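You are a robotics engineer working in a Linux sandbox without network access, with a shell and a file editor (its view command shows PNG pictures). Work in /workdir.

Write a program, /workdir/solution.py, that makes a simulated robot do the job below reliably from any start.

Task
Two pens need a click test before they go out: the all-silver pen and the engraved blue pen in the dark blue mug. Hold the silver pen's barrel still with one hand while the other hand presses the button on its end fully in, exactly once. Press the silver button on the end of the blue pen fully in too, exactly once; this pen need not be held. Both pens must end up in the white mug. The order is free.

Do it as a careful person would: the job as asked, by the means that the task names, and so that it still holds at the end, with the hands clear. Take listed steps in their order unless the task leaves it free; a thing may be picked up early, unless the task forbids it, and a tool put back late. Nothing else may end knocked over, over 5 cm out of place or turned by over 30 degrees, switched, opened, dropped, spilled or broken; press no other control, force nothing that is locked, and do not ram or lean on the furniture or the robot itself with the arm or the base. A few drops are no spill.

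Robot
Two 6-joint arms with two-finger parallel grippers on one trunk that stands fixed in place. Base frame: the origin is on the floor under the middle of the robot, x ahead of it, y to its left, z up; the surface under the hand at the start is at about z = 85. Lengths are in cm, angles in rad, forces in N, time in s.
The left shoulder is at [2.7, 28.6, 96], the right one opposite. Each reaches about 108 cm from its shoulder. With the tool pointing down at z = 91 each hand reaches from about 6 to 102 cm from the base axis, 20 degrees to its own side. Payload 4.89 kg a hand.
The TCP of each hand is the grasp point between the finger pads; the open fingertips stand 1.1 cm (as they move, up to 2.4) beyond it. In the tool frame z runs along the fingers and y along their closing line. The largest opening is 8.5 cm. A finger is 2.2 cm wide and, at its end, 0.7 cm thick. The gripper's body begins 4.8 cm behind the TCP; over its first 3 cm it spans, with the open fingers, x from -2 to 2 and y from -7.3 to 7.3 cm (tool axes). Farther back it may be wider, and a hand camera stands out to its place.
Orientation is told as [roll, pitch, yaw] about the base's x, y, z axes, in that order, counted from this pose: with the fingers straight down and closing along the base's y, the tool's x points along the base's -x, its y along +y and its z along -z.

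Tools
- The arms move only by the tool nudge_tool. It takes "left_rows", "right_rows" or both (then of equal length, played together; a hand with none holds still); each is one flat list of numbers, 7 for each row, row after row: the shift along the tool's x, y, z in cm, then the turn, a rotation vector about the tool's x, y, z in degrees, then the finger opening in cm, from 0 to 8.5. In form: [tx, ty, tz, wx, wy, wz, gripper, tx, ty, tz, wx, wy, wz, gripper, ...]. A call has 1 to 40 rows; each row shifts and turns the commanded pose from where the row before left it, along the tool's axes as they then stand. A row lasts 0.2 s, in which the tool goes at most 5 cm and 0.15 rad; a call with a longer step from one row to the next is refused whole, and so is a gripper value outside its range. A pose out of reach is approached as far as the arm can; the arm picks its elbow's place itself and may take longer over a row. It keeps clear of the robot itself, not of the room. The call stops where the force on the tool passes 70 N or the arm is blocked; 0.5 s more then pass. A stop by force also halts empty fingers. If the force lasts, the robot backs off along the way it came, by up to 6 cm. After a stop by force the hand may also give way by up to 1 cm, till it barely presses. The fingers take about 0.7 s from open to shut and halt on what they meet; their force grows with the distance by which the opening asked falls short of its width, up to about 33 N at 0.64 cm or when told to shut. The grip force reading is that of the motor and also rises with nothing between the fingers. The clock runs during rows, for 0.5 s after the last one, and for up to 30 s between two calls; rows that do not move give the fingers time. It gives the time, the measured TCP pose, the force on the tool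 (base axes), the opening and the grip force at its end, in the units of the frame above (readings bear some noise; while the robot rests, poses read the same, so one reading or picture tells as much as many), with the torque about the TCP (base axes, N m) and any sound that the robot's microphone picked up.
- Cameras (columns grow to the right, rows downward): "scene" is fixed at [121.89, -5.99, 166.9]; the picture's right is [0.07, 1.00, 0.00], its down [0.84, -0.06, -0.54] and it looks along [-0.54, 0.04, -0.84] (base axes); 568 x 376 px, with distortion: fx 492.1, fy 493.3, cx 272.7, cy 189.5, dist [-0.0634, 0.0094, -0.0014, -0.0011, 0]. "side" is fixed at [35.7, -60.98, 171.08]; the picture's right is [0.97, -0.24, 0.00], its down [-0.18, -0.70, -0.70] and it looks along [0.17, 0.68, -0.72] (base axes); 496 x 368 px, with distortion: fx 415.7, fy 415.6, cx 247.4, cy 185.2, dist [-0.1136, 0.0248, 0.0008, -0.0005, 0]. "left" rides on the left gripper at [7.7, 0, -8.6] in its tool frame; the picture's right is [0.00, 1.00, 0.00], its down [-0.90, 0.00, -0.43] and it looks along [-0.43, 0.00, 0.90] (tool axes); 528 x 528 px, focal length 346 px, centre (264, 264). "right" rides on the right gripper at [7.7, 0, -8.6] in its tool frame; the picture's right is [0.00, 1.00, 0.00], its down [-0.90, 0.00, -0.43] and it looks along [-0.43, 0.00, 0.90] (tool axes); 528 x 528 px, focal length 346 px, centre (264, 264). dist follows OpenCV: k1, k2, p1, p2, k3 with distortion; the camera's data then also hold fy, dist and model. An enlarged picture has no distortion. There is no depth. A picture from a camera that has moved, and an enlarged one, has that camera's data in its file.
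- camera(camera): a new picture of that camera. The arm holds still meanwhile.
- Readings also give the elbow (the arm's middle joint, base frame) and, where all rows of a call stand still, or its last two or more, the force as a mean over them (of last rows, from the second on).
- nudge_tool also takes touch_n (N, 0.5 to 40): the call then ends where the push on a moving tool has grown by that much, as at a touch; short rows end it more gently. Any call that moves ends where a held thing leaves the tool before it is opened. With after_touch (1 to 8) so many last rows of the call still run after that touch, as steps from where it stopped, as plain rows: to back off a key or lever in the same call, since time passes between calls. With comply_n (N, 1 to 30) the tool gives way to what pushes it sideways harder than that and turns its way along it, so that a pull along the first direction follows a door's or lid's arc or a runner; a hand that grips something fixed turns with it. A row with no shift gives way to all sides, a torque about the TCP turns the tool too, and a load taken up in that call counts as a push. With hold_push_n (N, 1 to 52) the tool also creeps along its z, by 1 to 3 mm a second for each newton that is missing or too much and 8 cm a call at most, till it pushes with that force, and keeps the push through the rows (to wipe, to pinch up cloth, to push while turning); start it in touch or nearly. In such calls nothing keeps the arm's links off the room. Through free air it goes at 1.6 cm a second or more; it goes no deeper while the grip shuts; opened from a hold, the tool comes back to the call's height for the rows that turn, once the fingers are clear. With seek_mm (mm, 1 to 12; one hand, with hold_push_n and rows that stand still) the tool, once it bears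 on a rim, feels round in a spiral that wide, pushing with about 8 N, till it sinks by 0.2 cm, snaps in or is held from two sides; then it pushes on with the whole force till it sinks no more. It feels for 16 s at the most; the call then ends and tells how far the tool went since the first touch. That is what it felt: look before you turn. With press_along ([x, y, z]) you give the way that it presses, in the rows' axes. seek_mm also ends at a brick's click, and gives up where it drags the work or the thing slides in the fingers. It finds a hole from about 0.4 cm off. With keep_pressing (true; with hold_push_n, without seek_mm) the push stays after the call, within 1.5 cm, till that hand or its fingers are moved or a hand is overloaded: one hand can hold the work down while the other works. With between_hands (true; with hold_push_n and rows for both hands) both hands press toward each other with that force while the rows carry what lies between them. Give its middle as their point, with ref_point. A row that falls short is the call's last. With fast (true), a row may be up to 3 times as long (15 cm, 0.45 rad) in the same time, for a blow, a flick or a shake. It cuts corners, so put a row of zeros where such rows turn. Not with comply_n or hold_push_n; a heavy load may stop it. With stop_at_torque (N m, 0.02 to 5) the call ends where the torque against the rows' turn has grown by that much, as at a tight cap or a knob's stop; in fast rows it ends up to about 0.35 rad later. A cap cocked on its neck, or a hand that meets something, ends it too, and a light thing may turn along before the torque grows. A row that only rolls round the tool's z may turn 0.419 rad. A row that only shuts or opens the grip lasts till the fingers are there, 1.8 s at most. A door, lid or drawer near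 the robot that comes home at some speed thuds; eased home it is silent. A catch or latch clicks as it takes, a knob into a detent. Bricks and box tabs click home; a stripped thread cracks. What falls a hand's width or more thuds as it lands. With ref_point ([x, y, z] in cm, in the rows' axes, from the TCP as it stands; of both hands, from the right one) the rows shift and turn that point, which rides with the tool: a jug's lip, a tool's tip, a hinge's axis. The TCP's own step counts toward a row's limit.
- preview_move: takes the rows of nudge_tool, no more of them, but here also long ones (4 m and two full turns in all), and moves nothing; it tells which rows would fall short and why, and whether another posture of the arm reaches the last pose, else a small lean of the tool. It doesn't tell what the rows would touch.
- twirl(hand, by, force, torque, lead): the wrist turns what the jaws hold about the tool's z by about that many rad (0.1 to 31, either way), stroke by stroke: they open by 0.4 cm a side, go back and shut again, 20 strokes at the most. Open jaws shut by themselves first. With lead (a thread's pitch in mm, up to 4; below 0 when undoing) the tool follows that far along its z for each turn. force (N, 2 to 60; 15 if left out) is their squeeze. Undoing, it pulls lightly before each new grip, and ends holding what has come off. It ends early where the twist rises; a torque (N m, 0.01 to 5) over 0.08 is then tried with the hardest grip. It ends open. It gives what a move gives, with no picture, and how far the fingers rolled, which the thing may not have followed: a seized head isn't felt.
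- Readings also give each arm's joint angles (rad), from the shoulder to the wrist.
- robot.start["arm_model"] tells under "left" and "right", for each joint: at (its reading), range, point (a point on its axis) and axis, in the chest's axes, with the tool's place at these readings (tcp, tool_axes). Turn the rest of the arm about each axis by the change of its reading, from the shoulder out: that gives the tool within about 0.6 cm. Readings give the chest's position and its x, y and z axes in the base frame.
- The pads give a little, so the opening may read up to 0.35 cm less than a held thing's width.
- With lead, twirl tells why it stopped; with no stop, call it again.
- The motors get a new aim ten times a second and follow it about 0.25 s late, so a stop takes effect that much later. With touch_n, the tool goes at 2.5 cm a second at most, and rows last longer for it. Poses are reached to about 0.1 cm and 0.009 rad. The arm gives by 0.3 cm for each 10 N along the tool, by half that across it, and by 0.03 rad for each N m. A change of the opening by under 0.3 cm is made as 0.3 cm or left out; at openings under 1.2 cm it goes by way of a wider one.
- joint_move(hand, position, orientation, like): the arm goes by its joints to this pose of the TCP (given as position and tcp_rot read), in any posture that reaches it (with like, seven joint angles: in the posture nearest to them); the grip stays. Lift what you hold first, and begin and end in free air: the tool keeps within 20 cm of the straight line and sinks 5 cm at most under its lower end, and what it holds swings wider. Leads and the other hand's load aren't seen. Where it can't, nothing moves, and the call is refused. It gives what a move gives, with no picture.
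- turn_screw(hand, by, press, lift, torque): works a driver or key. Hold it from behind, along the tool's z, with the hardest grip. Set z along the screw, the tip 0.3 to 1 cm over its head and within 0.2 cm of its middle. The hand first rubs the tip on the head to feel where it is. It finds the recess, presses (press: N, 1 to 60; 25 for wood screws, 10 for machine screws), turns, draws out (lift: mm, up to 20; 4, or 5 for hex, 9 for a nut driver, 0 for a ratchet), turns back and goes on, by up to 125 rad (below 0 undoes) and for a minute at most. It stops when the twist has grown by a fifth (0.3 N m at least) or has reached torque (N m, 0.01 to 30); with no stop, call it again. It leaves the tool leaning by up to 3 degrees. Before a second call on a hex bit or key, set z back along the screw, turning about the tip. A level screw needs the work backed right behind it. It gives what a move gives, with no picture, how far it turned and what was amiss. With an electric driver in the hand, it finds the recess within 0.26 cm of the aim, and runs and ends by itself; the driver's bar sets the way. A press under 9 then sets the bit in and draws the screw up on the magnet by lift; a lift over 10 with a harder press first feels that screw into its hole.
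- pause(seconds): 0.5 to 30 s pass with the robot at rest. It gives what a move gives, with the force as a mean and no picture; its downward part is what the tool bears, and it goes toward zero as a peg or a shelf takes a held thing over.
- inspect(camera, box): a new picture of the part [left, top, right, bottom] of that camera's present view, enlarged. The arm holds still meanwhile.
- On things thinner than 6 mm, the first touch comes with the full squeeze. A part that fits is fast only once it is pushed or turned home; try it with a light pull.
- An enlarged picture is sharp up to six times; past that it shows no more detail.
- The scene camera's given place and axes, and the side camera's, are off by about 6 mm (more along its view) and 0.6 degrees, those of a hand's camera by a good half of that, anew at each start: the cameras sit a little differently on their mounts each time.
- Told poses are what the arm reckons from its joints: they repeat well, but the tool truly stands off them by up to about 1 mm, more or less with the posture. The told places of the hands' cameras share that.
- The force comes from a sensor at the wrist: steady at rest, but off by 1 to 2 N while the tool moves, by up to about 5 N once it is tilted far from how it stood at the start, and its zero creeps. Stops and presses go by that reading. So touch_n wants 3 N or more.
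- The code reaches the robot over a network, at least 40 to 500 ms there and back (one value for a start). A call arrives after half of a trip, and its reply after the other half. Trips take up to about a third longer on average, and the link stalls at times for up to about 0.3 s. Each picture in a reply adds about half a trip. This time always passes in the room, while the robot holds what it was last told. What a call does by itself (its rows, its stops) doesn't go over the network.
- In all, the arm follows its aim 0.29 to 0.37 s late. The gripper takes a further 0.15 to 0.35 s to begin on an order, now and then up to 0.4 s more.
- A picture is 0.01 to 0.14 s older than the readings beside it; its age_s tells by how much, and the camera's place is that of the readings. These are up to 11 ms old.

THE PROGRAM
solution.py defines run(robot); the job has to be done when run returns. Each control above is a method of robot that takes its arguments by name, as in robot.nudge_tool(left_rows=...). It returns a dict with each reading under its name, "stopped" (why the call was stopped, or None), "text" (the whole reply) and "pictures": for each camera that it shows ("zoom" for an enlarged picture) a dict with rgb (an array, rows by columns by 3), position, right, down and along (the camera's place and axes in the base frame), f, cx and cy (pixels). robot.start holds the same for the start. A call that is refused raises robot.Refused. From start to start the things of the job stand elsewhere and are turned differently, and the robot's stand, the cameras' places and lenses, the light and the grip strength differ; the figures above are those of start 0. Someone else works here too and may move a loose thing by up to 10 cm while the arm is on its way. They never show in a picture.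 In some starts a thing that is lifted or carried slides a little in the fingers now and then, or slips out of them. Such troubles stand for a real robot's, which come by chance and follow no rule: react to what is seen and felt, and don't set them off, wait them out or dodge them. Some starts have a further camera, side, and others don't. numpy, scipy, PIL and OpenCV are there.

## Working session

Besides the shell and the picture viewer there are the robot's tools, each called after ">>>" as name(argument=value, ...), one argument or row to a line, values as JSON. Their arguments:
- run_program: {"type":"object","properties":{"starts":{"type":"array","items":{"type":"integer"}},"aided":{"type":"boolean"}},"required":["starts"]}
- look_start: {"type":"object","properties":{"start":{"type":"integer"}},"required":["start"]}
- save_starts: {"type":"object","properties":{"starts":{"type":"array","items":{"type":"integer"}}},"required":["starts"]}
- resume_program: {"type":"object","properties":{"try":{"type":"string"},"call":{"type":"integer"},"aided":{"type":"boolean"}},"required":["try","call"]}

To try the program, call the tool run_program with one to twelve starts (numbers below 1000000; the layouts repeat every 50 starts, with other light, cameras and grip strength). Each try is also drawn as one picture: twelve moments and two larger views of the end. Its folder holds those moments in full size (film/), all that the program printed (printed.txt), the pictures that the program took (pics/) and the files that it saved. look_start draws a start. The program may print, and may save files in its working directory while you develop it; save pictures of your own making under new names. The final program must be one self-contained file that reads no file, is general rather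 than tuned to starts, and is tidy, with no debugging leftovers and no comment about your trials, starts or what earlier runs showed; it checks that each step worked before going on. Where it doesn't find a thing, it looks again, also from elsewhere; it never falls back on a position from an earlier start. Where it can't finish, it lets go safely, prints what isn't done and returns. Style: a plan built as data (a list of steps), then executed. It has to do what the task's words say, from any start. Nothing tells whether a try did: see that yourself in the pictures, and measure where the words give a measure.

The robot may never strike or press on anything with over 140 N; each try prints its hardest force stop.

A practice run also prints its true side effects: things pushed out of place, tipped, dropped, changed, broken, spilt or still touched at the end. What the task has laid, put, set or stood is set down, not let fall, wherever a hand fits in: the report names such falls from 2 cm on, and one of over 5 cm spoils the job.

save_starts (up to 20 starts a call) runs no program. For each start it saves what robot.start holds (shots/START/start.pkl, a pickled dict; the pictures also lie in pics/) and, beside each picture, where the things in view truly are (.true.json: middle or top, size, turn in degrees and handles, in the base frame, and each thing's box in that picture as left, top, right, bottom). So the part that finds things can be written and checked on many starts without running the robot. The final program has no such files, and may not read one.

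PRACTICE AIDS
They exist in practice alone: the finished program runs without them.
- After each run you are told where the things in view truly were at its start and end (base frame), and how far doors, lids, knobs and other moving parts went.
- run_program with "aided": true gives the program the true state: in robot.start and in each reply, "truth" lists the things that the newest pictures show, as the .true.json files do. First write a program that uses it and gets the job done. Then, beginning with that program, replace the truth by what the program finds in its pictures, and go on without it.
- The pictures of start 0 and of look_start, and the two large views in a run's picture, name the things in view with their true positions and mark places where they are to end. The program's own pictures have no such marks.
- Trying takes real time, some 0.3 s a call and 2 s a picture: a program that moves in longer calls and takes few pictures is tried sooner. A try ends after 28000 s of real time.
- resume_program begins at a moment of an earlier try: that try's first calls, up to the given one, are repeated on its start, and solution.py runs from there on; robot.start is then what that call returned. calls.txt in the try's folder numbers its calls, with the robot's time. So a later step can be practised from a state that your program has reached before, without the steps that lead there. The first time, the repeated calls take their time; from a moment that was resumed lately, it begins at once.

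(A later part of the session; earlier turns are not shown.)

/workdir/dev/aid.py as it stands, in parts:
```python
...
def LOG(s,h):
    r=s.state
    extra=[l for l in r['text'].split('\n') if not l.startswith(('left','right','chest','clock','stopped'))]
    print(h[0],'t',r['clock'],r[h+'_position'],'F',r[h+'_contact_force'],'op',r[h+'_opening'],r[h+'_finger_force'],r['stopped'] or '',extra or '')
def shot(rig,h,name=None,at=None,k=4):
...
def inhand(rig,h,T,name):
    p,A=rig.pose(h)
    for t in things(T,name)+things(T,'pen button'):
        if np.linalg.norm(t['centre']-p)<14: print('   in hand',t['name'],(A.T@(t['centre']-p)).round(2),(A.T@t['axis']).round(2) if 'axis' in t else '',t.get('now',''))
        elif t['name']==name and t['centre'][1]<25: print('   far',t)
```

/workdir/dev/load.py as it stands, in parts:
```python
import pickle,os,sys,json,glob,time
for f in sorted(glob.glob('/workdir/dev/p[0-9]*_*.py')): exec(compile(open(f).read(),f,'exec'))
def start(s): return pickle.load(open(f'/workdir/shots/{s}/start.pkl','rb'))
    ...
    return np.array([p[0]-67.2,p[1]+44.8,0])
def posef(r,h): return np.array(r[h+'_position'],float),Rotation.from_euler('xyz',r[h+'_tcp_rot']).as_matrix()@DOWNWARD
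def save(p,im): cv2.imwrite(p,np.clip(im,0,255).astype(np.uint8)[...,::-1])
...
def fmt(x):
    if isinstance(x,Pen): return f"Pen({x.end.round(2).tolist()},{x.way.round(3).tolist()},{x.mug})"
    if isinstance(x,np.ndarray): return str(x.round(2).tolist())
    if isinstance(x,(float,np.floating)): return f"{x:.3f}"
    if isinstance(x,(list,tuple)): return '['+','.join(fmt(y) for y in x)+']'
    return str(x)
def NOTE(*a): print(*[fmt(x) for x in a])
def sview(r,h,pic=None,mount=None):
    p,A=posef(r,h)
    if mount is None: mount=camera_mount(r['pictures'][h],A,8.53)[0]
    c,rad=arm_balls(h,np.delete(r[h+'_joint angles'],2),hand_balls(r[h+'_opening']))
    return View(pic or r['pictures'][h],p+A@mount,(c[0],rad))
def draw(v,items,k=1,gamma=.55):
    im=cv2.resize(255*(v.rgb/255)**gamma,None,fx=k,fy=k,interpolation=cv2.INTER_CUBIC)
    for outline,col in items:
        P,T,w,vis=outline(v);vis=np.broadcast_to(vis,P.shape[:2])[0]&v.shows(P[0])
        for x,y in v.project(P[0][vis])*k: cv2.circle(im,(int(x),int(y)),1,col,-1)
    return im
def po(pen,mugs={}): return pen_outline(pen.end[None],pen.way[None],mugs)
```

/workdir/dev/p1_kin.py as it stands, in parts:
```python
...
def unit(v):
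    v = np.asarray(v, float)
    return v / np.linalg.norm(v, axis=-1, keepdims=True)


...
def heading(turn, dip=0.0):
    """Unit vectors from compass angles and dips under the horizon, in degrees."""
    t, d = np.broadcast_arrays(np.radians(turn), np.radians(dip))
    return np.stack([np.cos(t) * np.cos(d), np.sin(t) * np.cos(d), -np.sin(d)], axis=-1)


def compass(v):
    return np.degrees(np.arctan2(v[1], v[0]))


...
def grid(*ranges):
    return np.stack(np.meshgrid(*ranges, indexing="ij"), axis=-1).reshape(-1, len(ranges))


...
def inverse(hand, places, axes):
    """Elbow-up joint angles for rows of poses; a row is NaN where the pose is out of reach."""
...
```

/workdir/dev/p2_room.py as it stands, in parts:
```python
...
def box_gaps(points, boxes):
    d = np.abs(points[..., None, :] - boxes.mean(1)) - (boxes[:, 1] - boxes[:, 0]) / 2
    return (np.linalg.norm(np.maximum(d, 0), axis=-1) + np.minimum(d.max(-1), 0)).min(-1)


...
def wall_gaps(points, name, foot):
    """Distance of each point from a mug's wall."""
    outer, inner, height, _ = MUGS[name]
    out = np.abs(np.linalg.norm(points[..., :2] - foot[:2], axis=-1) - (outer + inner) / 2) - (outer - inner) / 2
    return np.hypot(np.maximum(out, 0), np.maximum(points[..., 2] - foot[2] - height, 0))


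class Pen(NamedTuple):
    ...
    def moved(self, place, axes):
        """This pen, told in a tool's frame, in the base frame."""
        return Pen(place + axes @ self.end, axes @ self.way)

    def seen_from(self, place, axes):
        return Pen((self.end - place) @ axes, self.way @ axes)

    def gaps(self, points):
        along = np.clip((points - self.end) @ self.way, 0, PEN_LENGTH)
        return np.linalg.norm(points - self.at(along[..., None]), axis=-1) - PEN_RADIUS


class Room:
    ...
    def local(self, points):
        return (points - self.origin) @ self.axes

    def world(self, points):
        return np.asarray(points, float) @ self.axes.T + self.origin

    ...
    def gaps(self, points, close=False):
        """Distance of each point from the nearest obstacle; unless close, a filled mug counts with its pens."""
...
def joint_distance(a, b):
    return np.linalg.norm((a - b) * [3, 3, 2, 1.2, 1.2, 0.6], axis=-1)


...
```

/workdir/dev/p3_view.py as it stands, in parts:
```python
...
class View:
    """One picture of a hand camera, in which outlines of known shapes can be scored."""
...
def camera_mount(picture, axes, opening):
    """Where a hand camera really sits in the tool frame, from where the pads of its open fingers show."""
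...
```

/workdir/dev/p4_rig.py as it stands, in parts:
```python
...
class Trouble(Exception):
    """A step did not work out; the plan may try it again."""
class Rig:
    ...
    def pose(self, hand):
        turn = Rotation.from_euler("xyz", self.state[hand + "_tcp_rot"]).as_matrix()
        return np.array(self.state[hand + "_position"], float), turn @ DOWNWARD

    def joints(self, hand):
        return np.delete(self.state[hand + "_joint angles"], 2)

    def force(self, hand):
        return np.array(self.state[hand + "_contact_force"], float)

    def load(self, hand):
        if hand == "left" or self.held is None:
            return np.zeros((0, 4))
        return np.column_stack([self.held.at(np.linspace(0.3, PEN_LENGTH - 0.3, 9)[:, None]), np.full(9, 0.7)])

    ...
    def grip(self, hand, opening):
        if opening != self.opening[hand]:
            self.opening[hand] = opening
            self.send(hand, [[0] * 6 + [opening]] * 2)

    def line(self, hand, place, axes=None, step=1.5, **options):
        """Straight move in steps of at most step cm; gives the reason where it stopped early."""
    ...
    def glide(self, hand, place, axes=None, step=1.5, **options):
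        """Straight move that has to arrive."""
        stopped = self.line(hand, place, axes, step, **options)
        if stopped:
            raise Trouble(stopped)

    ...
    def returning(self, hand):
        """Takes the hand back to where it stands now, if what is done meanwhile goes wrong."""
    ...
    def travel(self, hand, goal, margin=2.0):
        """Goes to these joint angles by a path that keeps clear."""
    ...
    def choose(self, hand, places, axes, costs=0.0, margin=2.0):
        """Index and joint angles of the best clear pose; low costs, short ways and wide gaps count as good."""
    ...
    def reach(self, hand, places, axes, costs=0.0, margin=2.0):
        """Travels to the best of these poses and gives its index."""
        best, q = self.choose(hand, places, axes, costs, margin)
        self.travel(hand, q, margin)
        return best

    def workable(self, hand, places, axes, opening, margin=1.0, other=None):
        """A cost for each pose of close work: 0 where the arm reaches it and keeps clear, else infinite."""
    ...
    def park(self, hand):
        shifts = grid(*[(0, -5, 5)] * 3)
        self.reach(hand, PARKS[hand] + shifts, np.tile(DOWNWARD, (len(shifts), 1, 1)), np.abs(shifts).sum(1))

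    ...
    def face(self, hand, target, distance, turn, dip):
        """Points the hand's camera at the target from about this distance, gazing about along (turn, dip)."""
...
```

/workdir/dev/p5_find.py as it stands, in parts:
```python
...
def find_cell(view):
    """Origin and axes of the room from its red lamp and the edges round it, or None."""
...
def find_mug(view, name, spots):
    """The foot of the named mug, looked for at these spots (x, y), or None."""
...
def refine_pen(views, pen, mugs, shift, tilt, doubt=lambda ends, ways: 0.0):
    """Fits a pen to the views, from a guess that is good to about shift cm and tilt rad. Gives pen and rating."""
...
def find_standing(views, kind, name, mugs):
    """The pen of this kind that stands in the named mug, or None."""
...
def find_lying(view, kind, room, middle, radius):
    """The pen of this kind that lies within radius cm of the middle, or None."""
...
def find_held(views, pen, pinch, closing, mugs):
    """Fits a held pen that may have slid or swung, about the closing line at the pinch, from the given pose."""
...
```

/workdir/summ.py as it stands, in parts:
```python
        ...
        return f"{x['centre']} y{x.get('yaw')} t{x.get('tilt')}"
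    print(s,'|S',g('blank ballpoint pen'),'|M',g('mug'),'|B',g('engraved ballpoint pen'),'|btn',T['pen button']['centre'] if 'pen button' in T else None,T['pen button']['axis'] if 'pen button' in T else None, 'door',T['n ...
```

```bash
cd /workdir; cat > dev/p6_job.py <<'E'
# ---------------------------------------------------------------- the job

# Looks over the bench as (hand, spot in the room's frame, distance, compass angle, dip).
CELL_LOOKS = [("right", (-1, -25, 0), 30, 10, 75), ("right", (6, -9, 0), 32, 25, 60), ("right", (-6, -38, 0), 32, 0, 65)]
FRONT_LOOKS = [("right", (-33, -42, 0), 38, 0, 75), ("left", (-33, -16, 0), 38, 0, 75),
               ("left", (-33, 8, 0), 40, 0, 75), ("right", (-33, -25, 0), 36, 40, 60)]
PRESS_FORCE = 7.0
PINCH = np.array([0.0, 0.0, FINGER_TIP - PEN_RADIUS])
JAWS = 2.4
HOVER = 16.0


def rim_of(name, foot):
    return foot + MUGS[name].height * UP


def applied(axes, points):
    """Points of the tool's frame (point, xyz) turned by rows of axes: (pose, point, xyz)."""
    return np.einsum("nij,bj->nbi", axes, np.reshape(points, (-1, 3)))


def finger_points(*openings):
    """Points on the fingers' two narrow sides, in the tool's frame."""
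    ys = [side * (opening / 2 + depth) for opening in openings for side in (-1, 1) for depth in (0, FINGER_THICK)]
    return grid((-FINGER_HALF, FINGER_HALF), ys, np.linspace(-2.5, FINGER_TIP - 0.05, 8))


class Job:
    """The steps of the click test, with what is known of the pens and mugs."""

    def __init__(self, robot):
        self.rig = Rig(robot)
        self.room = self.rig.room
        self.seen = {}          # where each pen was last seen
        self.in_hand = None
        self.clicked = set()
        self.delivered = set()

    # ---- looking

    def calibrate(self, hand, picture):
        mount, rating = camera_mount(picture, self.rig.pose(hand)[1], self.rig.state[hand + "_opening"])
        NOTE("mount", hand, mount, rating)
        if rating > 0.55:
            self.rig.mount[hand] = mount
        return rating > 0.55

    def survey(self):
        """Calibrates the hand cameras and finds the cell and both mugs."""
        rig, room = self.rig, self.room
        fresh = rig.state is rig.robot.start
        for hand in OTHER:
            if not (fresh and self.calibrate(hand, rig.state["pictures"][hand])):
                self.calibrate(hand, rig.robot.camera(camera=hand)["pictures"][hand])
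        views = [rig.view(hand, picture=rig.state["pictures"][hand] if fresh else None) for hand in OTHER]
        cell = find_cell(views[0]) or find_cell(views[1])
        for hand, target, turn in (("right", (82, 5, BENCH), 25), ("left", (82, 0, BENCH), -5),
                                   ("right", (85, -12, BENCH), 10), ("right", (85, 22, BENCH), 40)):
            if cell is None:
                rig.park(OTHER[hand])
                rig.face(hand, np.array(target, float), 62, turn, 40)
                views.append(rig.view(hand))
                cell = find_cell(views[-1])
        if cell is None:
            raise Trouble("the laser cell is not to be seen")
        room.origin, room.axes = cell
        for view in views:
            if "white" not in room.mugs:
                self.spot_mug(view, "white")
        if "white" not in room.mugs:
            self.seek_mug("white")

    def spot_mug(self, view, name, near=None):
        """Looks for a mug in one view, round a spot or all over the free bench, and notes where it stands."""
        room = self.room
        if near is None:
            spots = room.world(grid(np.arange(-47, 20, 0.4), np.arange(-66, 30, 0.4), [0]))
        else:
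            spots = near + grid(*[np.arange(-13, 13, 0.4)] * 2, [0])
        spots = spots[box_gaps(room.local(spots + 5 * UP), FURNITURE) > 2]
        foot = find_mug(view, name, spots[:, :2])
        if foot is not None:
            room.mugs[name] = foot
        return foot is not None

    def look_about(self, looks):
        """Gives a view and the spot looked at for each of these looks that can be taken."""
        for hand, spot, distance, turn, dip in looks:
            try:
                self.rig.park(OTHER[hand])
                self.rig.face(hand, self.room.world(spot), distance, turn, dip)
            except Trouble:
                continue
            yield self.rig.view(hand), self.room.world(spot)

    def seek_mug(self, name):
        far_look = [("right", (6, -12, 4), 42, 25, 45)]
        looks = far_look + CELL_LOOKS + FRONT_LOOKS if name == "blue" else FRONT_LOOKS + far_look
        if not any(self.spot_mug(view, name) for view, _ in self.look_about(looks)):
            raise Trouble(f"the {name} mug is not to be seen")

    def look_in_mug(self, kind, name, hand, looks):
        """Finds a pen in a mug from looks (distance, compass angle, dip), or gives None."""
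        rig, room, views = self.rig, self.room, []
        if name not in room.mugs:
            self.seek_mug(name)
        rig.park(OTHER[hand])
        for distance, turn, dip in looks:
            before = room.mugs[name]
            rig.face(hand, rim_of(name, before), distance, turn, dip)
            if not self.spot_mug(rig.view(hand), name, before):
                del room.mugs[name]
                raise Trouble(f"the {name} mug has left its place")
            if np.linalg.norm(room.mugs[name] - before) > (1 if views else 5):
                raise Trouble(f"the {name} mug has moved")
            views.append(rig.view(hand, rim_of(name, room.mugs[name]), 7.5))
        return find_standing(views, kind, name, room.mugs)

    def locate(self, kind):
        """Finds a pen that isn't held: where it was last seen or is to be expected, then everywhere else."""
        room, last = self.room, self.seen.get(kind)
        looks = CELL_LOOKS + FRONT_LOOKS
        mugs = ["blue", "white"]
        if last is not None and last.mug is None:
            spot = room.local(last.at(7)) * [1, 1, 0]
            looks = [("right", spot, 30, 10, 75)] + sorted(looks, key=lambda look: np.linalg.norm(look[1] - spot))
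        first = last.mug if last is not None else "blue" if kind == "blue" else None
        places = [first] * (first is not None) + looks + [name for name in mugs if name != first]
        for place in places:
            if place in mugs:
                pen = self.look_in_mug(kind, place, "right", [(27, 50, 50), (21, -5, 40)])
            else:
                pen = next((find_lying(view, kind, room, spot, 15) for view, spot in self.look_about([place])), None)
            if pen is not None:
                self.seen[kind] = pen
                TRUTH(self, kind, pen)
                return pen
        raise Trouble(f"the {kind} pen is not to be seen")

    def confirm(self, kind, pen):
        """Checks from close by that a pen is still where it was found."""
        view = self.rig.view("right", pen.at(2 if pen.mug else 6), 4 if pen.mug else 9)
        if pen.mug:
            better, rating = refine_pen([view], pen, self.room.mugs, 0.15, 0.01,
                                        lambda ends, ways: 0.3 * ((ends - pen.end) ** 2).sum(1))
            NOTE("confirm", better, rating)
            pen = pen if rating > STANDING_RATING else None
        else:
            pen = find_lying(view, kind, self.room, pen.at(7), 2)
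        if pen is None:
            raise Trouble(f"the {kind} pen has left its place")
        return pen

    def measure_held(self, target, distance):
        """Finds how the pen sits in the right hand, with the left camera from the side. Gives the left view."""
        rig = self.rig
        place, axes = rig.pose("right")
        closing = axes[:, 1] * np.sign(axes[:, 1] @ heading(-50))
        rig.face("left", target, distance, compass(closing), 35)
        whole = rig.view("left")
        pen = rig.held.moved(place, axes)
        views = [rig.view("left", pen.at(7), 10), rig.view("right", pen.at(1), 4)]
        pen = find_held(views, pen, place + axes @ PINCH, axes[:, 1], {})
        if pen is None:
            raise Trouble("the held pen is not to be seen")
        rig.held = pen.seen_from(place, axes)
        TRUTH(self, self.in_hand, pen)
        return whole

    # ---- pressing

    def press(self, kind, hand, place, way):
        """Presses along the way through the place where the hand will meet the button, and draws back."""
        rig = self.rig
        with rig.returning(hand):
            rig.glide(hand, place - 0.9 * way, step=0.5, touch_n=4)
            before, rest = rig.clicks, rig.force(hand)
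            try:
                rig.line(hand, place + 1.1 * way, step=0.051, touch_n=PRESS_FORCE)
                for _ in range(3):
                    if (rest - rig.force(hand)) @ way < PRESS_FORCE - 1 and rig.clicks > before:
                        rig.line(hand, rig.pose(hand)[0] + 0.35 * way, step=0.03, touch_n=3)
            finally:
                if rig.clicks > before:
                    self.clicked.add(kind)
            TRUTH(self, kind, None)
            rig.glide(hand, place - 4 * way, step=0.6)
        if kind not in self.clicked:
            raise Trouble(f"the {kind} pen has not clicked")

    def click_standing(self, kind, pen):
        """Presses the button of a pen that stands in a mug with the side of the shut right fingers."""
        rig = self.rig
        turns, dips = grid(np.arange(-40, 91, 5), np.arange(5, 51, 5)).T
        axes = aim(heading(turns, dips), -pen.way)
        places = pen.end - axes @ [-FINGER_HALF, 0, 1.0]
        waits = places - 3 * pen.way - 3 * axes[..., 2]
        slant = axes[..., 2] @ pen.way
        costs = np.where(np.abs(slant - 0.1) < 0.35, 10 * np.abs(slant - 0.1), np.inf)
        costs += rig.workable("right", places + 1.5 * pen.way, axes, 0) + rig.workable("right", waits, axes, 4)
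        rig.grip("right", 4)
        best = rig.reach("right", waits, axes, costs, 0.3)
        self.confirm(kind, pen)
        rig.grip("right", 0)
        rig.glide("right", places[best] - 2.5 * pen.way, axes[best], 0.8)
        self.press(kind, "right", places[best], pen.way)

    def pressing_poses(self, ends, ways, sides):
        """Poses of the left hand whose shut fingertips just touch these buttons."""
        return ends - FINGER_TIP * ways, aim(ways, sides)

    def click_held(self, kind):
        """Holds the pen still in the right hand and presses its button with the left fingertips."""
        rig = self.rig
        rig.park("left")
        xs, ys, zs, turns, dips, rolls = grid((-35, -30), (-12, -4, 4), (21, 26), (-120, -90, -60, -30), (20, 35, 50),
                                              (-60, -30, 0, 30, 60)).T
        ends = np.column_stack([self.room.origin[0] + xs, ys, BENCH + zs])
        ways = heading(turns, dips)
        frames = aim(ways, -UP) @ Rotation.from_euler("z", rolls[:, None], degrees=True).as_matrix()
        axes = frames @ aim(rig.held.way, (0, 0, 1)).T
        places = ends - axes @ rig.held.end
        q = inverse("right", places, axes)
        costs = np.minimum(*(sum(rig.workable("left", *self.pressing_poses(ends - back * ways, ways, side * axes[..., 1]),
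                                              0, 2.5, q) for back in (0, 6)) for side in (-1, 1)))
        rig.reach("right", places, axes, costs + 0.1 * zs + np.abs(rolls) / 60 + np.abs(turns + 75) / 40, 2.5)
        self.measure_held(rig.held.moved(*rig.pose("right")).at(4), 24)
        if not self.button_free():
            self.lay_down()
            raise Trouble(f"the {kind} pen's button is between the fingers")
        pen = rig.held.moved(*rig.pose("right"))
        sides = heading(np.arange(0, 360, 15)) @ aim(pen.way, UP).T
        places, axes = self.pressing_poses(np.tile(pen.end, (len(sides), 1)), pen.way, sides)
        rig.grip("left", 0)
        best = rig.reach("left", places - 5 * pen.way, axes, rig.workable("left", places + 1.2 * pen.way, axes, 0))
        self.press(kind, "left", places[best], pen.way)

    def button_free(self):
        return abs(self.rig.held.end[0]) > FINGER_HALF + 0.8 or self.rig.held.end[2] > FINGER_TIP + 0.8

    def click(self, kind):
        """Presses a pen's button once: the blue pen's as it stands in its mug, else held in the other hand."""
        if kind in self.clicked:
            return
        if self.rig.held is None:
            pen = self.locate(kind)
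            if kind == "blue" and pen.mug:
                return self.click_standing(kind, pen)
            self.pick(kind, pen)
        return self.click_held(kind)

    # ---- taking

    def close_on(self, kind, pen):
        rig = self.rig
        rig.grip("right", 0)
        if not 0.6 < rig.state["right_opening"] < 1.7:
            rig.grip("right", JAWS)
            raise Trouble(f"the fingers have missed the {kind} pen")
        rig.held, self.in_hand = pen.seen_from(*rig.pose("right")), kind
        self.delivered.discard(kind)

    def pick_standing(self, kind, pen):
        """Takes a pen by the part of its barrel that stands out of the mug, and draws it out."""
        rig, foot = self.rig, self.room.mugs[pen.mug]
        turns, dips, depths = grid(np.arange(-40, 91, 5), np.arange(5, 51, 5), np.arange(0.4, 2.3, 0.1)).T
        axes = aim(heading(turns, dips), -pen.way)
        places = pen.at(BUTTON + depths[:, None]) - axes @ [-FINGER_HALF, 0, 1.6]
        waits = places - 4 * pen.way - 3 * axes[..., 2]
        fingers = places[:, None] + applied(axes, finger_points(JAWS, 2 * PEN_RADIUS))
        slant = np.abs(axes[..., 2] @ pen.way - 0.27)
        clear = (wall_gaps(fingers, pen.mug, foot).min(1) > 0.1) & (slant < 0.3)
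        places, axes, waits, costs = (rows[clear] for rows in (places, axes, waits, 6 * slant - 8 * depths))
        lift = rim_of(pen.mug, foot) + 2.5 * UP - pen.at(PEN_LENGTH)
        costs += sum(rig.workable("right", at, axes, 4) for at in (places, waits, places + lift))
        rig.grip("right", 4)
        best = rig.reach("right", waits, axes, costs, 0.3)
        NOTE("grasp depth", depths[clear][best], turns[clear][best], dips[clear][best])
        self.confirm(kind, pen)
        rig.grip("right", JAWS)
        rig.glide("right", places[best] - 2.5 * pen.way, axes[best], 0.8)
        with rig.returning("right"):
            rig.glide("right", places[best] - 0.6 * pen.way, step=0.3, touch_n=4)
            rig.line("right", places[best], step=0.08, touch_n=3)
            self.close_on(kind, pen)
        self.room.filled.discard(pen.mug)
        rig.glide("right", rig.pose("right")[0] + lift, step=0.8)

    def pick_lying(self, kind, pen):
        """Pinches a lying pen from above, a little below its button, and lifts it."""
        rig = self.rig

        def poses(pen):
            flips, tilts, spots = grid((1, -1), (0, -8, 8, -16, 16), (2.9, 3.4, 2.5)).T
            axes = aim(-UP + np.tan(np.radians(tilts))[:, None] * pen.way, -flips[:, None] * pen.way)
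            places = pen.at(spots[:, None]) - axes @ PINCH + FINGER_HALF * np.abs(axes[:, 2:, 0]) * UP
            fingers = places[:, None] + applied(axes, finger_points(JAWS)) + 0.2 * UP
            blocked = self.room.gaps(fingers, True).min(1) < 0
            costs = (flips < 0) * 3 + np.abs(tilts) / 3 + 2 * np.abs(spots - 2.9) + 5 * blocked
            return places, axes, costs + rig.workable("right", places, axes, JAWS, 0.5)

        places, axes, costs = poses(pen)
        rig.grip("right", 6)
        best = rig.reach("right", places + 7 * UP, axes, costs, 1.0)
        pen = self.seen[kind] = self.confirm(kind, pen)
        TRUTH(self, kind, pen)
        place, axes = (rows[best] for rows in poses(pen)[:2])
        if axes[:, 0] @ rig.pose("right")[1][:, 0] < 0.9:
            raise Trouble(f"the {kind} pen lies otherwise than it seemed")
        rig.grip("right", JAWS)
        with rig.returning("right"):
            rig.glide("right", place + 2.5 * UP, axes, 1.0)
            rig.glide("right", place + 0.6 * UP, step=0.3, touch_n=4)
            if not rig.line("right", place - 0.6 * UP, step=0.08, touch_n=4):
                raise Trouble("the fingers have not found the bench")
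            rig.line("right", rig.pose("right")[0] + 0.12 * UP)
            self.close_on(kind, pen)
        rig.glide("right", rig.pose("right")[0] + 7 * UP, step=0.8)

    def pick(self, kind, pen):
        (self.pick_standing if pen.mug else self.pick_lying)(kind, pen)

    def take(self, kind):
        """Gets the pen into the right hand."""
        if self.rig.held is None:
            self.pick(kind, self.locate(kind))

    # ---- putting down

    def insertions(self):
        """Poses that stand the held pen in the white mug, the hover poses above them, and their costs."""
        rig, held, foot = self.rig, self.rig.held, self.room.mugs["white"]
        turns, leans, bearings, sideways = grid(np.arange(-45, 106, 15), (10, 17, 24), np.arange(-90, 91, 30),
                                                (-1.7, -0.9, 0, 0.9, 1.7)).T
        ways = -heading(turns + bearings, leans - 90)
        tips = (foot + MUG_BOTTOM * UP + sideways[:, None] * heading(turns + bearings + 90)
                + ways * [1, 1, 0] * MUGS["white"].height / 2)
        axes = aim(ways, heading(turns)) @ aim(held.way, (0, 0, 1)).T
        places = tips - axes @ held.at(PEN_LENGTH)
        path = tips[:, None] - np.arange(0, 15, 0.75)[:, None] * ways[:, None]
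        fingers = places[:, None] + applied(axes, finger_points(JAWS, 2 * PEN_RADIUS))
        rooms = [wall_gaps(path, "white", foot).min(1) - PEN_RADIUS, wall_gaps(fingers, "white", foot).min(1) + 0.4]
        for kind in self.delivered:
            rooms += [self.seen[kind].gaps(path).min(1) - PEN_RADIUS, self.seen[kind].gaps(fingers).min(1)]
        room = np.min(rooms, axis=0)
        costs = -5 * np.minimum(room, 1.2) + np.abs(leans - 17) / 15 + np.abs(bearings) / 90 + np.abs(turns - 40) / 60
        order = np.argsort(costs)[:max(300, (room > 0.6).sum())]
        places, axes, ways, costs = places[order], axes[order], ways[order], costs[order]
        hovers = places + ways * HOVER / ways[:, 2:]
        costs += sum(rig.workable("right", at, axes, JAWS, 0.7) for at in (places, (places + hovers) / 2))
        return places, axes, hovers, costs

    def line_up(self):
        """Brings the held pen over the white mug, both as the left camera sees them. Gives the pose inside."""
        rig, room = self.rig, self.room
        for _ in range(3):
            rig.park("left")
            _, axes, hovers, costs = self.insertions()
            rig.reach("right", hovers, axes, costs)
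            before = room.mugs["white"]
            if not self.spot_mug(self.measure_held(before + 17 * UP, 32), "white", before):
                self.seek_mug("white")
            elif self.delivered and np.linalg.norm(room.mugs["white"] - before) > 1:
                self.check_delivered()
            else:
                places, axes, hovers, costs = self.insertions()
                best, q = rig.choose("right", hovers, axes, costs + 0.1 * np.linalg.norm(hovers - rig.pose("right")[0], axis=1))
                if np.linalg.norm(hovers[best] - rig.pose("right")[0]) < 6 and joint_distance(q, rig.joints("right")) < 0.8:
                    rig.travel("right", q)
                    return places[best], axes[best]
        raise Trouble("the pen could not be lined up with the white mug")

    def put(self, kind):
        """Stands the pen in the white mug, tip first, and lets go once it rests on the bottom."""
        rig = self.rig
        if kind in self.delivered:
            return
        self.take(kind)
        place, axes = self.line_up()
        way = axes @ rig.held.way
        with rig.returning("right"):
            rig.glide("right", place - 1.0 * way, axes, 0.5, touch_n=4)
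            rig.line("right", place + 0.7 * way, step=0.08, touch_n=4)
        self.seen[kind] = rig.held.moved(*rig.pose("right"))._replace(mug="white")
        TRUTH(self, kind, self.seen[kind])
        self.let_go()
        self.room.filled.add("white")
        rig.line("right", place - 4 * axes[:, 2] - 1 * way, step=0.6)
        rig.line("right", place - 5 * axes[:, 2] + 8 * UP)
        self.delivered.add(kind)
        self.check_delivered()

    def let_go(self):
        self.rig.held = None
        self.rig.grip("right", JAWS)

    def check_delivered(self):
        """Looks into the white mug for the pens that should stand there."""
        for kind in sorted(self.delivered):
            pen = self.look_in_mug(kind, "white", "left", [(26, -80, 55), (26, 0, 55)])
            if pen is None:
                self.delivered.discard(kind)
                raise Trouble(f"the {kind} pen is not to be seen in the white mug")
            self.seen[kind] = pen
            TRUTH(self, kind, pen)

    def lay_down(self):
        raise Trouble("todo")

    def withdraw(self):
        for hand in OTHER:
            self.rig.park(hand)


PLAN = [
    ("find the cell and the white mug", Job.survey),
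    ("click the blue pen", Job.click, "blue"),
    ("take the blue pen", Job.take, "blue"),
    ("put the blue pen in the white mug", Job.put, "blue"),
    ("take the silver pen", Job.take, "silver"),
    ("click the silver pen", Job.click, "silver"),
    ("put the silver pen in the white mug", Job.put, "silver"),
    ("take the hands clear", Job.withdraw),
]
TRIES = 4


def run(robot):
    job = Job(robot)
    for words, action, *arguments in PLAN:
        for _ in range(TRIES):
            try:
                NOTE("STEP", words)
                action(job, *arguments)
                break
            except (Trouble, robot.Refused) as trouble:
                print(f"{words}: {trouble}")
        else:
            print(f"Not done: {words}")
            return
E
cat > dev/dbg.py <<'E'
# development harness: logs, saved views, comparison with the truth (aided runs only)
import sys,pickle,glob,traceback,time
for f in sorted(glob.glob('/workdir/dev/p[0-9]*_*.py')): exec(compile(open(f).read(),f,'exec'))
_L=open('/workdir/dev/load.py').read();exec(_L[_L.index('def fmt'):_L.index('def sview')])
def LOG(s,h):
    r=s.state
    extra=[l for l in r['text'].split('\n') if not l.startswith(('left','right','chest','clock','stopped'))]
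    print('  ',h[0],'t',r['clock'],r[h+'_position'],'F',r[h+'_contact_force'],'op',r[h+'_opening'],r[h+'_finger_force'],r['stopped'] or '',extra or '')
_view=Rig.view;_n=[0]
def _v(self,hand,*a,**k):
    v=_view(self,hand,*a,**k);_n[0]+=1
    pickle.dump(dict(png=cv2.imencode('.png',v.rgb.astype(np.uint8))[1],position=v.position,axes=v.axes,f=v.f,centre=v.centre,depth=v.depth[::4,::4].copy(),mugs=dict(self.room.mugs),origin=self.room.origin,pose=self.pose('right'),held=self.held and tuple(self.held)),open(f'v{_n[0]:02d}.pkl','wb'))
    print('   VIEW',_n[0],hand,fmt(v.position),fmt(v.axes[2]),'f',round(v.f))
    return v
Rig.view=_v
class Spy:
    def __init__(s,r): s._r=r;s.start=r.start;s.Refused=r.Refused;s.truth=r.start.get('truth')
    def __getattr__(s,n):
        f=getattr(s._r,n)
        def g(**k):
            o=f(**k)
            if o.get('truth'): s.truth=o['truth']
            return o
        return g
def TRUTH(job,kind,pen):
    rb=job.rig.robot
    if not rb.start.get('truth'): return
    T=[]
    for c in('right','left'):
        T+=rb.camera(camera=c).get('truth') or []
    name={'blue':'engraved ballpoint pen','silver':'blank ballpoint pen'}[kind]
    B=[t for t in T if t['name']=='pen button']
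    if pen is None: print('   TRUTH buttons',[(t['centre'],t['now']) for t in B]);return
    P=[t for t in T if t['name']==name]
    if P:
        t=min(P,key=lambda t:np.linalg.norm(t['centre']-pen.at(7.4)));print('   TRUTH',kind,'centre err',fmt(pen.at(7.4)-t['centre']),end=' ')
    if B:
        t=min(B,key=lambda t:np.linalg.norm(t['centre']-pen.end))
        if np.linalg.norm(t['centre']-pen.end)<4:
            w=unit(t['axis']);e=pen.at(.55)-t['centre'];print('button err',fmt(e),'along',fmt(e@w),'tilt err',fmt(np.degrees(np.arccos(min(1,w@pen.way)))),end='')
    print()
def main(robot,fn=None):
    out=sys.stdout;sys.stdout=open('log.txt','w',buffering=1);t=time.process_time()
    try: (fn or run)(Spy(robot))
    except Exception: traceback.print_exc(file=sys.stdout)
    sys.stdout.close();sys.stdout=out
    L=open('log.txt').read().split('\n')
    keep=[l[:150] for l in L if l.startswith(('Not done','Traceback','find the','click the','take the','put the','check')) or 'Error' in l]
    print('clicks',sum('heard: click' in l for l in L),'cpu',round(time.process_time()-t),keep)
E
cat >> dev/load.py <<'E'
def lv(run,n):
    d=pickle.load(open(glob.glob(f'/workdir/runs/{run}*/v{n:02d}.pkl')[0],'rb'))
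    v=View(dict(rgb=cv2.imdecode(d['png'],1),right=d['axes'][0],down=d['axes'][1],along=d['axes'][2],f=d['f'],cx=d['centre'][0],cy=d['centre'][1]),d['position'])
    v.depth=cv2.resize(d['depth'],v.depth.shape[::-1],interpolation=cv2.INTER_NEAREST);v.d=d
    return v
def sheet(run,ns,cols=4,size=330,gamma=.7):
    ims=[]
    for n in ns:
        im=cv2.resize(255*(lv(run,n).rgb/255)**gamma,(size,size),interpolation=cv2.INTER_AREA);cv2.putText(im,str(n),(5,20),0,.7,(255,255,0),2);ims.append(im)
    ims+=[0*ims[0]]*(-len(ims)%cols)
    save('/workdir/v/f.png',np.vstack([np.hstack(ims[i:i+cols]) for i in range(0,len(ims),cols)]))
E
cat > solution.py <<'E'
import sys;sys.path.insert(0,'/workdir/dev')
import dbg
def run(robot): dbg.main(robot)
E
```

```text
(no output)
```

>>> run_program(
  starts=[0],
  aided=true,
)

```text
start 0: the program ran to its end; ended at 278 s after 146 calls; force stops 0; side effects: none; picture: runs/010_start0/film.png
truly, at the start (base frame, cm): blank ballpoint pen middle [83.7, -13.1, 85.7], turned 90.0 degrees; mug middle [42.2, 0.7, 89.7], turned -175.0 degrees; pen button middle [97.1, 1.6, 97.0], slid to -0.0 (shut 0.0, open 0.5); engraved ballpoint pen middle [95.1, 4.3, 91.1], turned 31.0 degrees; narrow hinged door middle [62.9, -49.9, 132.1], turned to 125.0 degrees (shut 0.0, open 127.0)
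truly, at the end (base frame, cm): blank ballpoint pen middle [44.4, 0.2, 91.1], turned -58.0 degrees; pen button middle [48.3, 0.0, 96.7], slid to -0.0 (shut 0.0, open 0.5); mug middle [42.2, 0.7, 89.7], turned -175.0 degrees; pen button middle [48.4, 1.0, 96.6], slid to -0.0 (shut 0.0, open 0.5); engraved ballpoint pen middle [44.3, 1.4, 91.1], turned 4.0 degrees; narrow hinged door middle [62.9, -49.9, 132.1], turned to 125.0 degrees (shut 0.0, open 127.0)
truly, parts that move: pen button slides from 0 (shut) to 5 (open) mm: -0 at the start, -0 to 5 on the way, -0 at the end; narrow hinged door turns from 0 (shut) to 127 (open) degrees: 125 at the start, 125 to 125 on the way, 125 at the end; side hatch slides from 0 (shut) to 289 (open) mm: 289 at the start, 289 to 289 on the way, 289 at the end; emergency stop slides from 0 (shut) to 8 (open) mm: 0 at the start, 0 to 0 on the way, 0 at the end; start button slides from 0 (shut) to 5 (open) mm: -0 at the start, -0 to -0 on the way, -0 at the end; reset button slides from 0 (shut) to 5 (open) mm: -0 at the start, -0 to -0 on the way, -0 at the end
clicks 2 cpu 22 []
```

```bash
cd /workdir; grep -v "^lying\|^kind\|VIEW" runs/010_start0/log.txt | grep -v "^   [lr] t.* \(0\.[0-9]\|2[0-9]\.[0-9]\|3[0-9]\.[0-9]\)  $" | cut -c1-210
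```

```text
STEP find the cell and the white mug
mount left [7.82, 0.16, -8.89] 0.754
mount right [7.59, 0.05, -8.77] 0.796
cell [84.71, 13.47, -0.01] 0.569 [0.481,0.569]
mug white [43.92, 0.88] 0.725 [219.72000122070312, 202.86000061035156, 199.25] 82.000
STEP click the blue pen
mug blue [95.13, 5.13] 0.598 [22.850000381469727, 23.780000686645508, 47.97999954223633] 99.000
mug blue [95.03, 4.85] 0.664 [13.829999923706055, 10.520000457763672, 36.68000030517578] 106.000
mug blue [94.89, 4.9] 0.581 [10.3100004196167, 7.099999904632568, 30.739999771118164] 102.000
standing blue blue Pen([96.87, 1.29, 98.01],[-0.17, 0.385, -0.907],blue) 0.677
   TRUTH blue centre err [0.52, -0.16, 0.2] button err [-0.32, -0.1, 0.51] along -0.403 tilt err 5.933
confirm Pen([96.88, 1.22, 98.0],[-0.155, 0.407, -0.9],blue) 0.723
   r t 36.0 [96.18, 1.38, 98.45] F [-1.6, 0.5, 5.7] op 0.0 22.8  ['heard: click']
   r t 38.0 [96.21, 1.39, 98.48] F [-2.1, 0.4, 3.7] op 0.0 22.9 stopped in row 7 (right hand): the force on the tool changed by as much as was asked; the commanded pose now lies on the row's line, as far along 
   r t 40.4 [96.18, 1.37, 98.48] F [-2.5, 0.5, 3.6] op 0.0 23.3 stopped in row 9 (right hand): the force on the tool changed by as much as was asked; the commanded pose now lies on the row's line, as far along 
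   r t 42.9 [96.25, 1.36, 98.46] F [-2.8, 0.3, 3.3] op 0.0 23.5 stopped in row 10 (right hand): the force on the tool changed by as much as was asked; the commanded pose now lies on the row's line, as far along
   TRUTH buttons [([97.0, 1.9, 96.5], 0.46), ([97.0, 1.9, 96.5], 0.46)]
STEP take the blue pen
mug blue [95.02, 4.86] 0.642 [13.270000457763672, 9.319999694824219, 33.72999954223633] 96.000
mug blue [94.9, 4.91] 0.631 [10.119999885559082, 7.369999885559082, 33.099998474121094] 108.000
standing blue blue Pen([97.12, 1.26, 97.65],[-0.198, 0.408, -0.891],blue) 0.585
   TRUTH blue centre err [0.55, -0.22, 0.06] button err [-0.09, -0.12, 0.26] along -0.253 tilt err 4.344
grasp depth 0.900 -10.000 25.000
confirm Pen([97.04, 1.31, 97.66],[-0.186, 0.427, -0.885],blue) 0.710
STEP put the blue pen in the white mug
held Pen([51.07, 3.55, 115.14],[-0.303, -0.076, -0.95],None) [0.435,0.313,0.300]
   TRUTH blue centre err [0.53, -0.01, 0.41] button err [0.21, -0.09, 0.52] along -0.547 tilt err 1.662
mug white [44.07, 0.7] 0.761 [238.07000732421875, 207.25999450683594, 198.05999755859375] 72.000
   r t 93.6 [45.37, 1.58, 98.68] F [-2.1, 2.5, 2.0] op 0.97 33.6 stopped in row 7 (right hand): the force on the tool changed by as much as was asked; the commanded pose now lies on the row's line, as far along
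   TRUTH blue centre err [0.52, -0.14, 0.5] button err [0.15, -0.1, 0.64] along -0.653 tilt err 1.407
mug white [44.04, 0.7] 0.683 [216.3800048828125, 188.0, 177.1999969482422] 83.000
mug white [44.02, 0.79] 0.621 [239.5800018310547, 209.08999633789062, 199.92999267578125] 87.000
standing blue white Pen([48.64, 0.46, 97.06],[-0.552, 0.084, -0.829],white) 0.673
   TRUTH blue centre err [0.25, -0.02, -0.18] button err [-0.07, 0.01, 0.01] along 0.034 tilt err 1.192
STEP take the silver pen
   TRUTH silver centre err [-0.15, -0.09, -0.2] button err [-0.1, -0.02, 0.0] along -0.099 tilt err 0.653
   TRUTH silver centre err [-0.1, 0.02, -0.2] button err [-0.05, -0.01, 0.0] along -0.054 tilt err 0.275
   r t 153.0 [79.14, -13.08, 87.47] F [0.6, 0.1, 0.4] op 2.44 0.0 stopped in row 10 (right hand): the force on the tool changed by as much as was asked; the commanded pose now lies on the row's line, as far alo
STEP click the silver pen
held Pen([54.77, 4.07, 106.43],[0.455, -0.808, -0.374],None) [0.408,0.402,0.310]
   TRUTH silver centre err [-0.06, 0.18, 0.06] button err [-0.08, 0.02, 0.42] along -0.194 tilt err 2.204
   l t 192.4 [54.08, 5.28, 106.97] F [-2.0, 3.1, 3.5] op 0.0 27.0  ['heard: click']
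   l t 194.4 [54.07, 5.23, 106.94] F [-0.7, 1.9, 1.9] op 0.0 26.7 stopped in row 7 (left hand): the force on the tool changed by as much as was asked; the commanded pose now lies on the row's line, as far along
   l t 197.3 [54.12, 5.09, 106.88] F [-0.8, 1.8, 2.3] op 0.0 26.3 stopped in row 11 (left hand): the force on the tool changed by as much as was asked; the commanded pose now lies on the row's line, as far alon
   l t 200.4 [54.22, 4.98, 106.82] F [-0.2, 1.7, 2.4] op 0.0 27.3 stopped in row 12 (left hand): the force on the tool changed by as much as was asked; the commanded pose now lies on the row's line, as far alon
   TRUTH buttons [([55.5, 2.8, 105.4], 0.35), ([48.4, 0.5, 96.6], -0.0), ([55.5, 2.9, 105.4], 0.35), ([48.4, 0.5, 96.6], -0.0)]
STEP put the silver pen in the white mug
held Pen([51.26, -2.61, 114.32],[-0.31, 0.055, -0.949],None) [0.521,0.297,0.322]
   TRUTH silver centre err [0.37, -0.1, -0.11] button err [0.09, -0.08, -0.0] along -0.030 tilt err 0.256
mug white [44.2, 0.69] 0.656 [166.22999572753906, 147.1699981689453, 145.42999267578125] 70.000
   r t 240.3 [43.42, -2.02, 96.68] F [-1.9, 2.0, 1.6] op 0.97 33.1 stopped in row 14 (right hand): the force on the tool changed by as much as was asked; the commanded pose now lies on the row's line, as far al
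   TRUTH silver centre err [0.35, 0.0, -0.1] button err [0.09, 0.01, 0.05] along -0.074 tilt err 0.336
mug white [44.03, 0.69] 0.650 [212.5800018310547, 186.82000732421875, 176.22999572753906] 81.000
mug white [43.98, 0.81] 0.592 [211.27999877929688, 183.2899932861328, 174.6699981689453] 76.000
standing blue white Pen([48.67, 0.12, 97.12],[-0.548, -0.027, -0.836],white) 0.621
standing blue white Pen([48.75, 1.0, 97.04],[-0.555, 0.011, -0.832],white) 0.650
   TRUTH blue centre err [0.34, -0.32, -0.21] button err [0.05, 0.01, -0.02] along -0.014 tilt err 2.478
mug white [44.04, 0.69] 0.675 [224.63999938964844, 195.8000030517578, 184.5800018310547] 83.000
mug white [43.97, 0.8] 0.600 [234.67999267578125, 204.47999572753906, 196.42999267578125] 86.000
standing silver white Pen([48.75, 0.07, 97.01],[-0.566, -0.011, -0.824],white) 0.663
   TRUTH silver centre err [0.16, -0.21, -0.2] button err [0.14, 0.07, -0.15] along 0.046 tilt err 0.791
STEP take the hands clear
```

View /workdir/runs/010_start0/film.png

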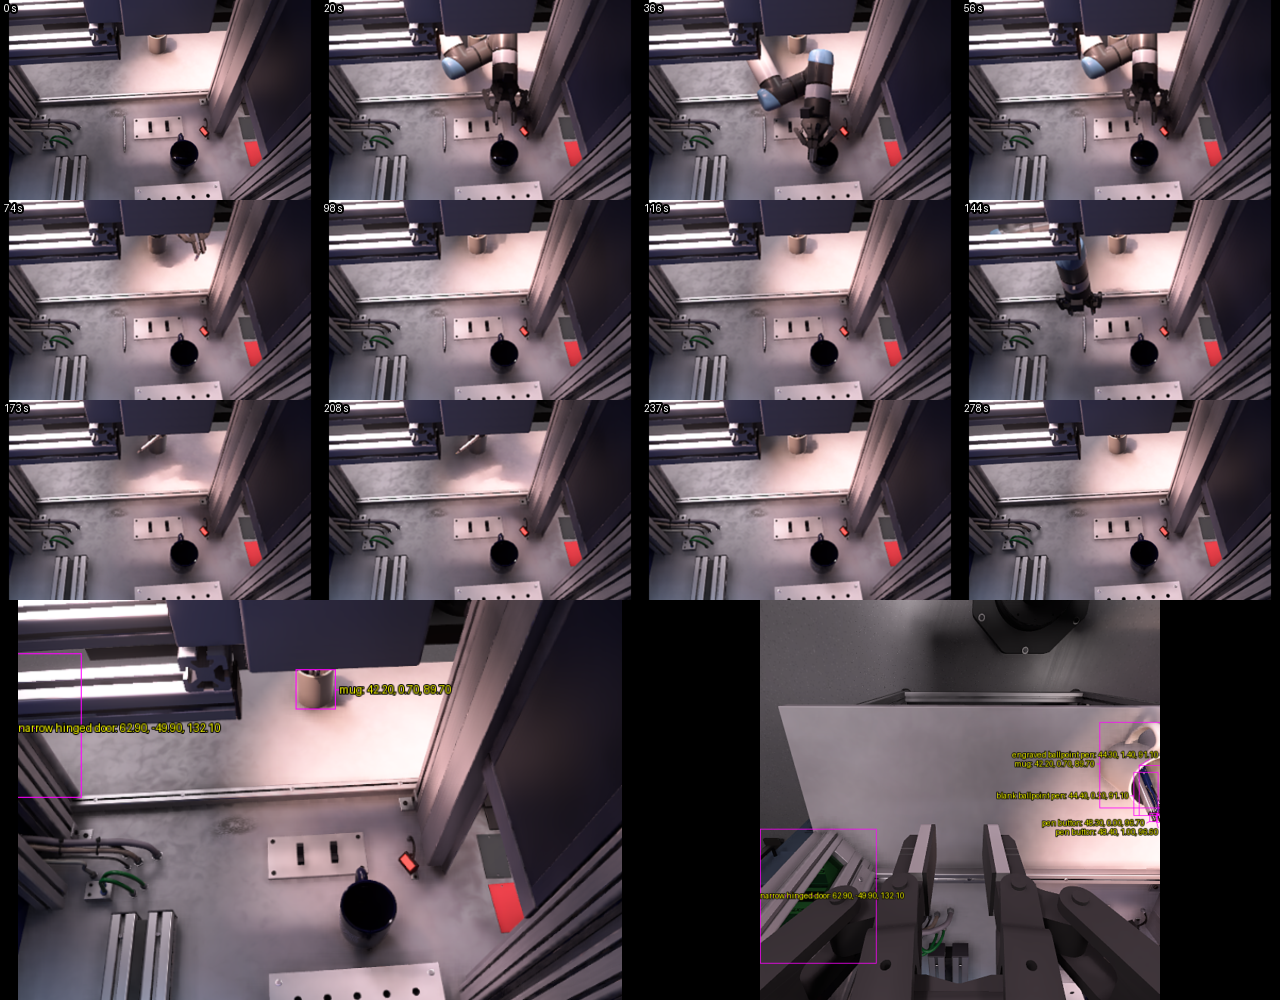

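```bash
cd /workdir; grep "VIEW\|STEP" runs/010_start0/log.txt | head -24; grep -m1 "stopped in" runs/010_start0/log.txt | cut -c60-; python - <<'E'
exec(open('/workdir/dev/load.py').read())
sheet('010',[4,6,8,9,15,16,17,21,24,26,27,28])
E
```

```text
STEP find the cell and the white mug
   VIEW 1 left [35.61, 19.25, 132.15] [0.43, -0.0, -0.9] f 346
   VIEW 2 right [45.34, -31.39, 127.03] [0.43, -0.0, -0.9] f 346
STEP click the blue pen
   VIEW 3 right [59.4, -13.09, 113.1] [0.74, 0.35, -0.57] f 346
   VIEW 4 right [81.62, 3.91, 118.84] [0.5, 0.04, -0.87] f 346
   VIEW 5 right [81.62, 3.91, 118.84] [0.5, 0.04, -0.87] f 960
   VIEW 6 right [81.53, 5.95, 111.62] [0.64, -0.06, -0.76] f 346
   VIEW 7 right [81.53, 5.95, 111.62] [0.64, -0.06, -0.76] f 742
   VIEW 8 right [87.71, -1.25, 112.81] [0.73, 0.03, -0.69] f 1184
STEP take the blue pen
   VIEW 9 right [81.45, 3.93, 118.73] [0.5, 0.04, -0.87] f 346
   VIEW 10 right [81.45, 3.93, 118.73] [0.5, 0.04, -0.87] f 960
   VIEW 11 right [81.57, 5.88, 111.61] [0.64, -0.05, -0.77] f 346
   VIEW 12 right [81.57, 5.88, 111.61] [0.64, -0.05, -0.77] f 742
   VIEW 13 right [88.3, -1.26, 112.43] [0.67, 0.04, -0.74] f 1200
STEP put the blue pen in the white mug
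   VIEW 14 left [36.95, 26.14, 120.36] [0.22, -0.79, -0.57] f 346
   VIEW 15 left [36.95, 26.14, 120.36] [0.22, -0.79, -0.57] f 742
   VIEW 16 right [44.98, 1.94, 125.09] [0.62, 0.17, -0.77] f 837
   VIEW 17 left [41.49, 15.4, 115.75] [0.1, -0.57, -0.82] f 346
   VIEW 18 left [41.49, 15.4, 115.75] [0.1, -0.57, -0.82] f 921
   VIEW 19 left [29.19, 0.67, 115.81] [0.57, -0.0, -0.82] f 346
   VIEW 20 left [29.19, 0.67, 115.81] [0.57, -0.0, -0.82] f 921
22.9 stopped in row 7 (right hand): the force on the tool changed by as much as was asked; the commanded pose now lies on the row's line, as far along as the tool got 
```

View /workdir/v/f.png

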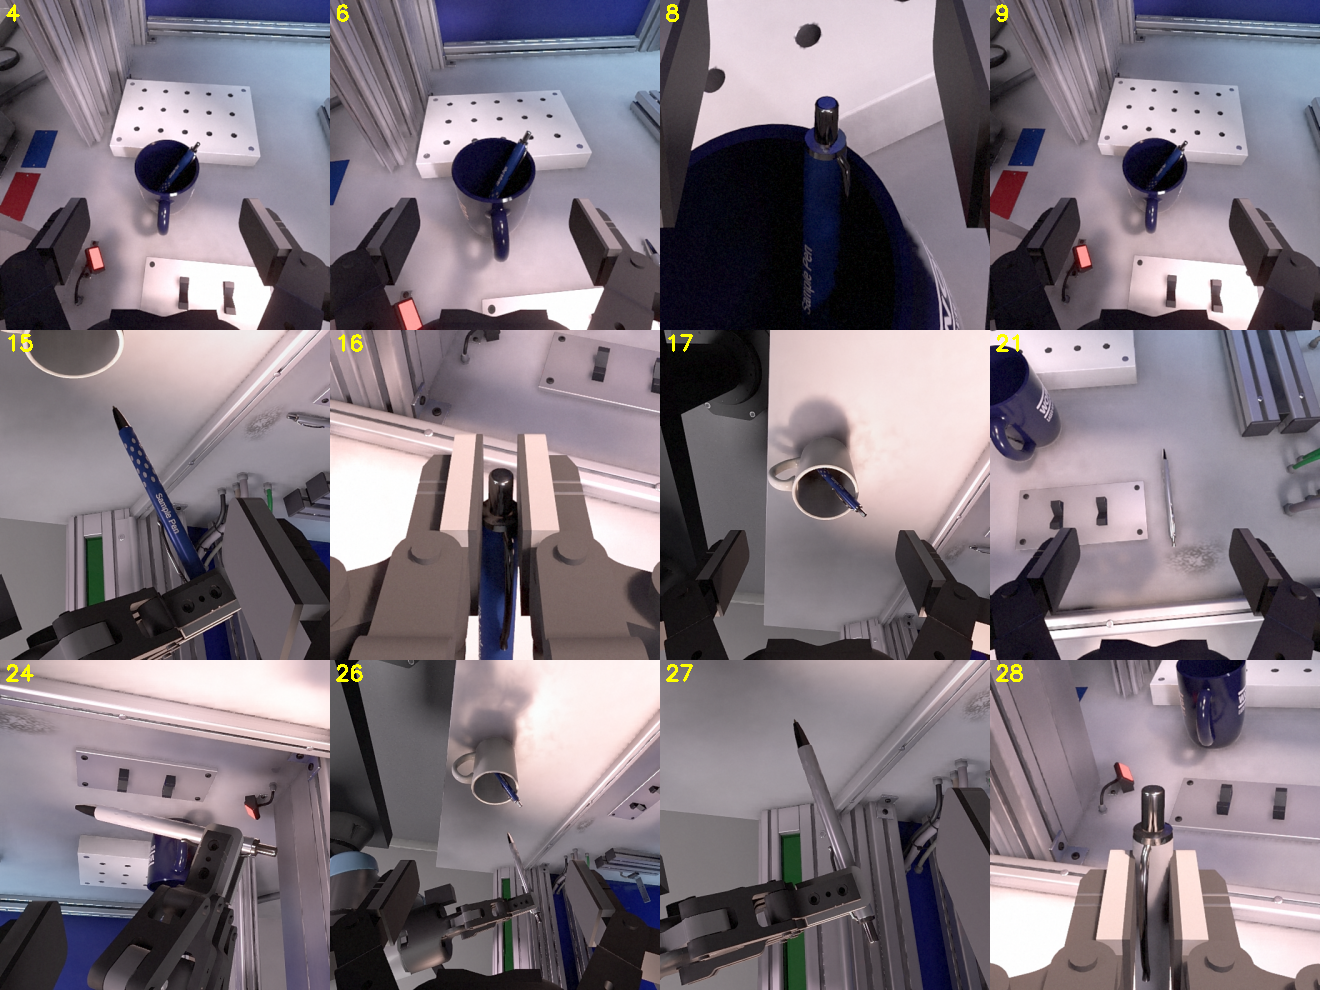

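```bash
cd /workdir; python - <<'E'
exec(open('/workdir/dev/load.py').read())
a=Pen(np.array([51.07, 3.55, 115.14]),unit([-0.303, -0.076, -0.95]));b=Pen(a.end-[0.21, -0.09, 0.52],a.way)
c=Pen(np.array([54.77, 4.07, 106.43]),unit([0.455, -0.808, -0.374]));d=Pen(c.end-[-0.08, 0.02, 0.42],c.way)
ims=[draw(lv('010',n),[(po(p),(255,0,0)),(po(q),(0,255,0))],1.25,.7) for n,p,q in((15,a,b),(16,a,b),(24,c,d),(25,c,d))]
save('v/f.png',np.vstack([np.hstack(ims[:2]),np.hstack(ims[2:])]))
E
```

```text
(no output)
```

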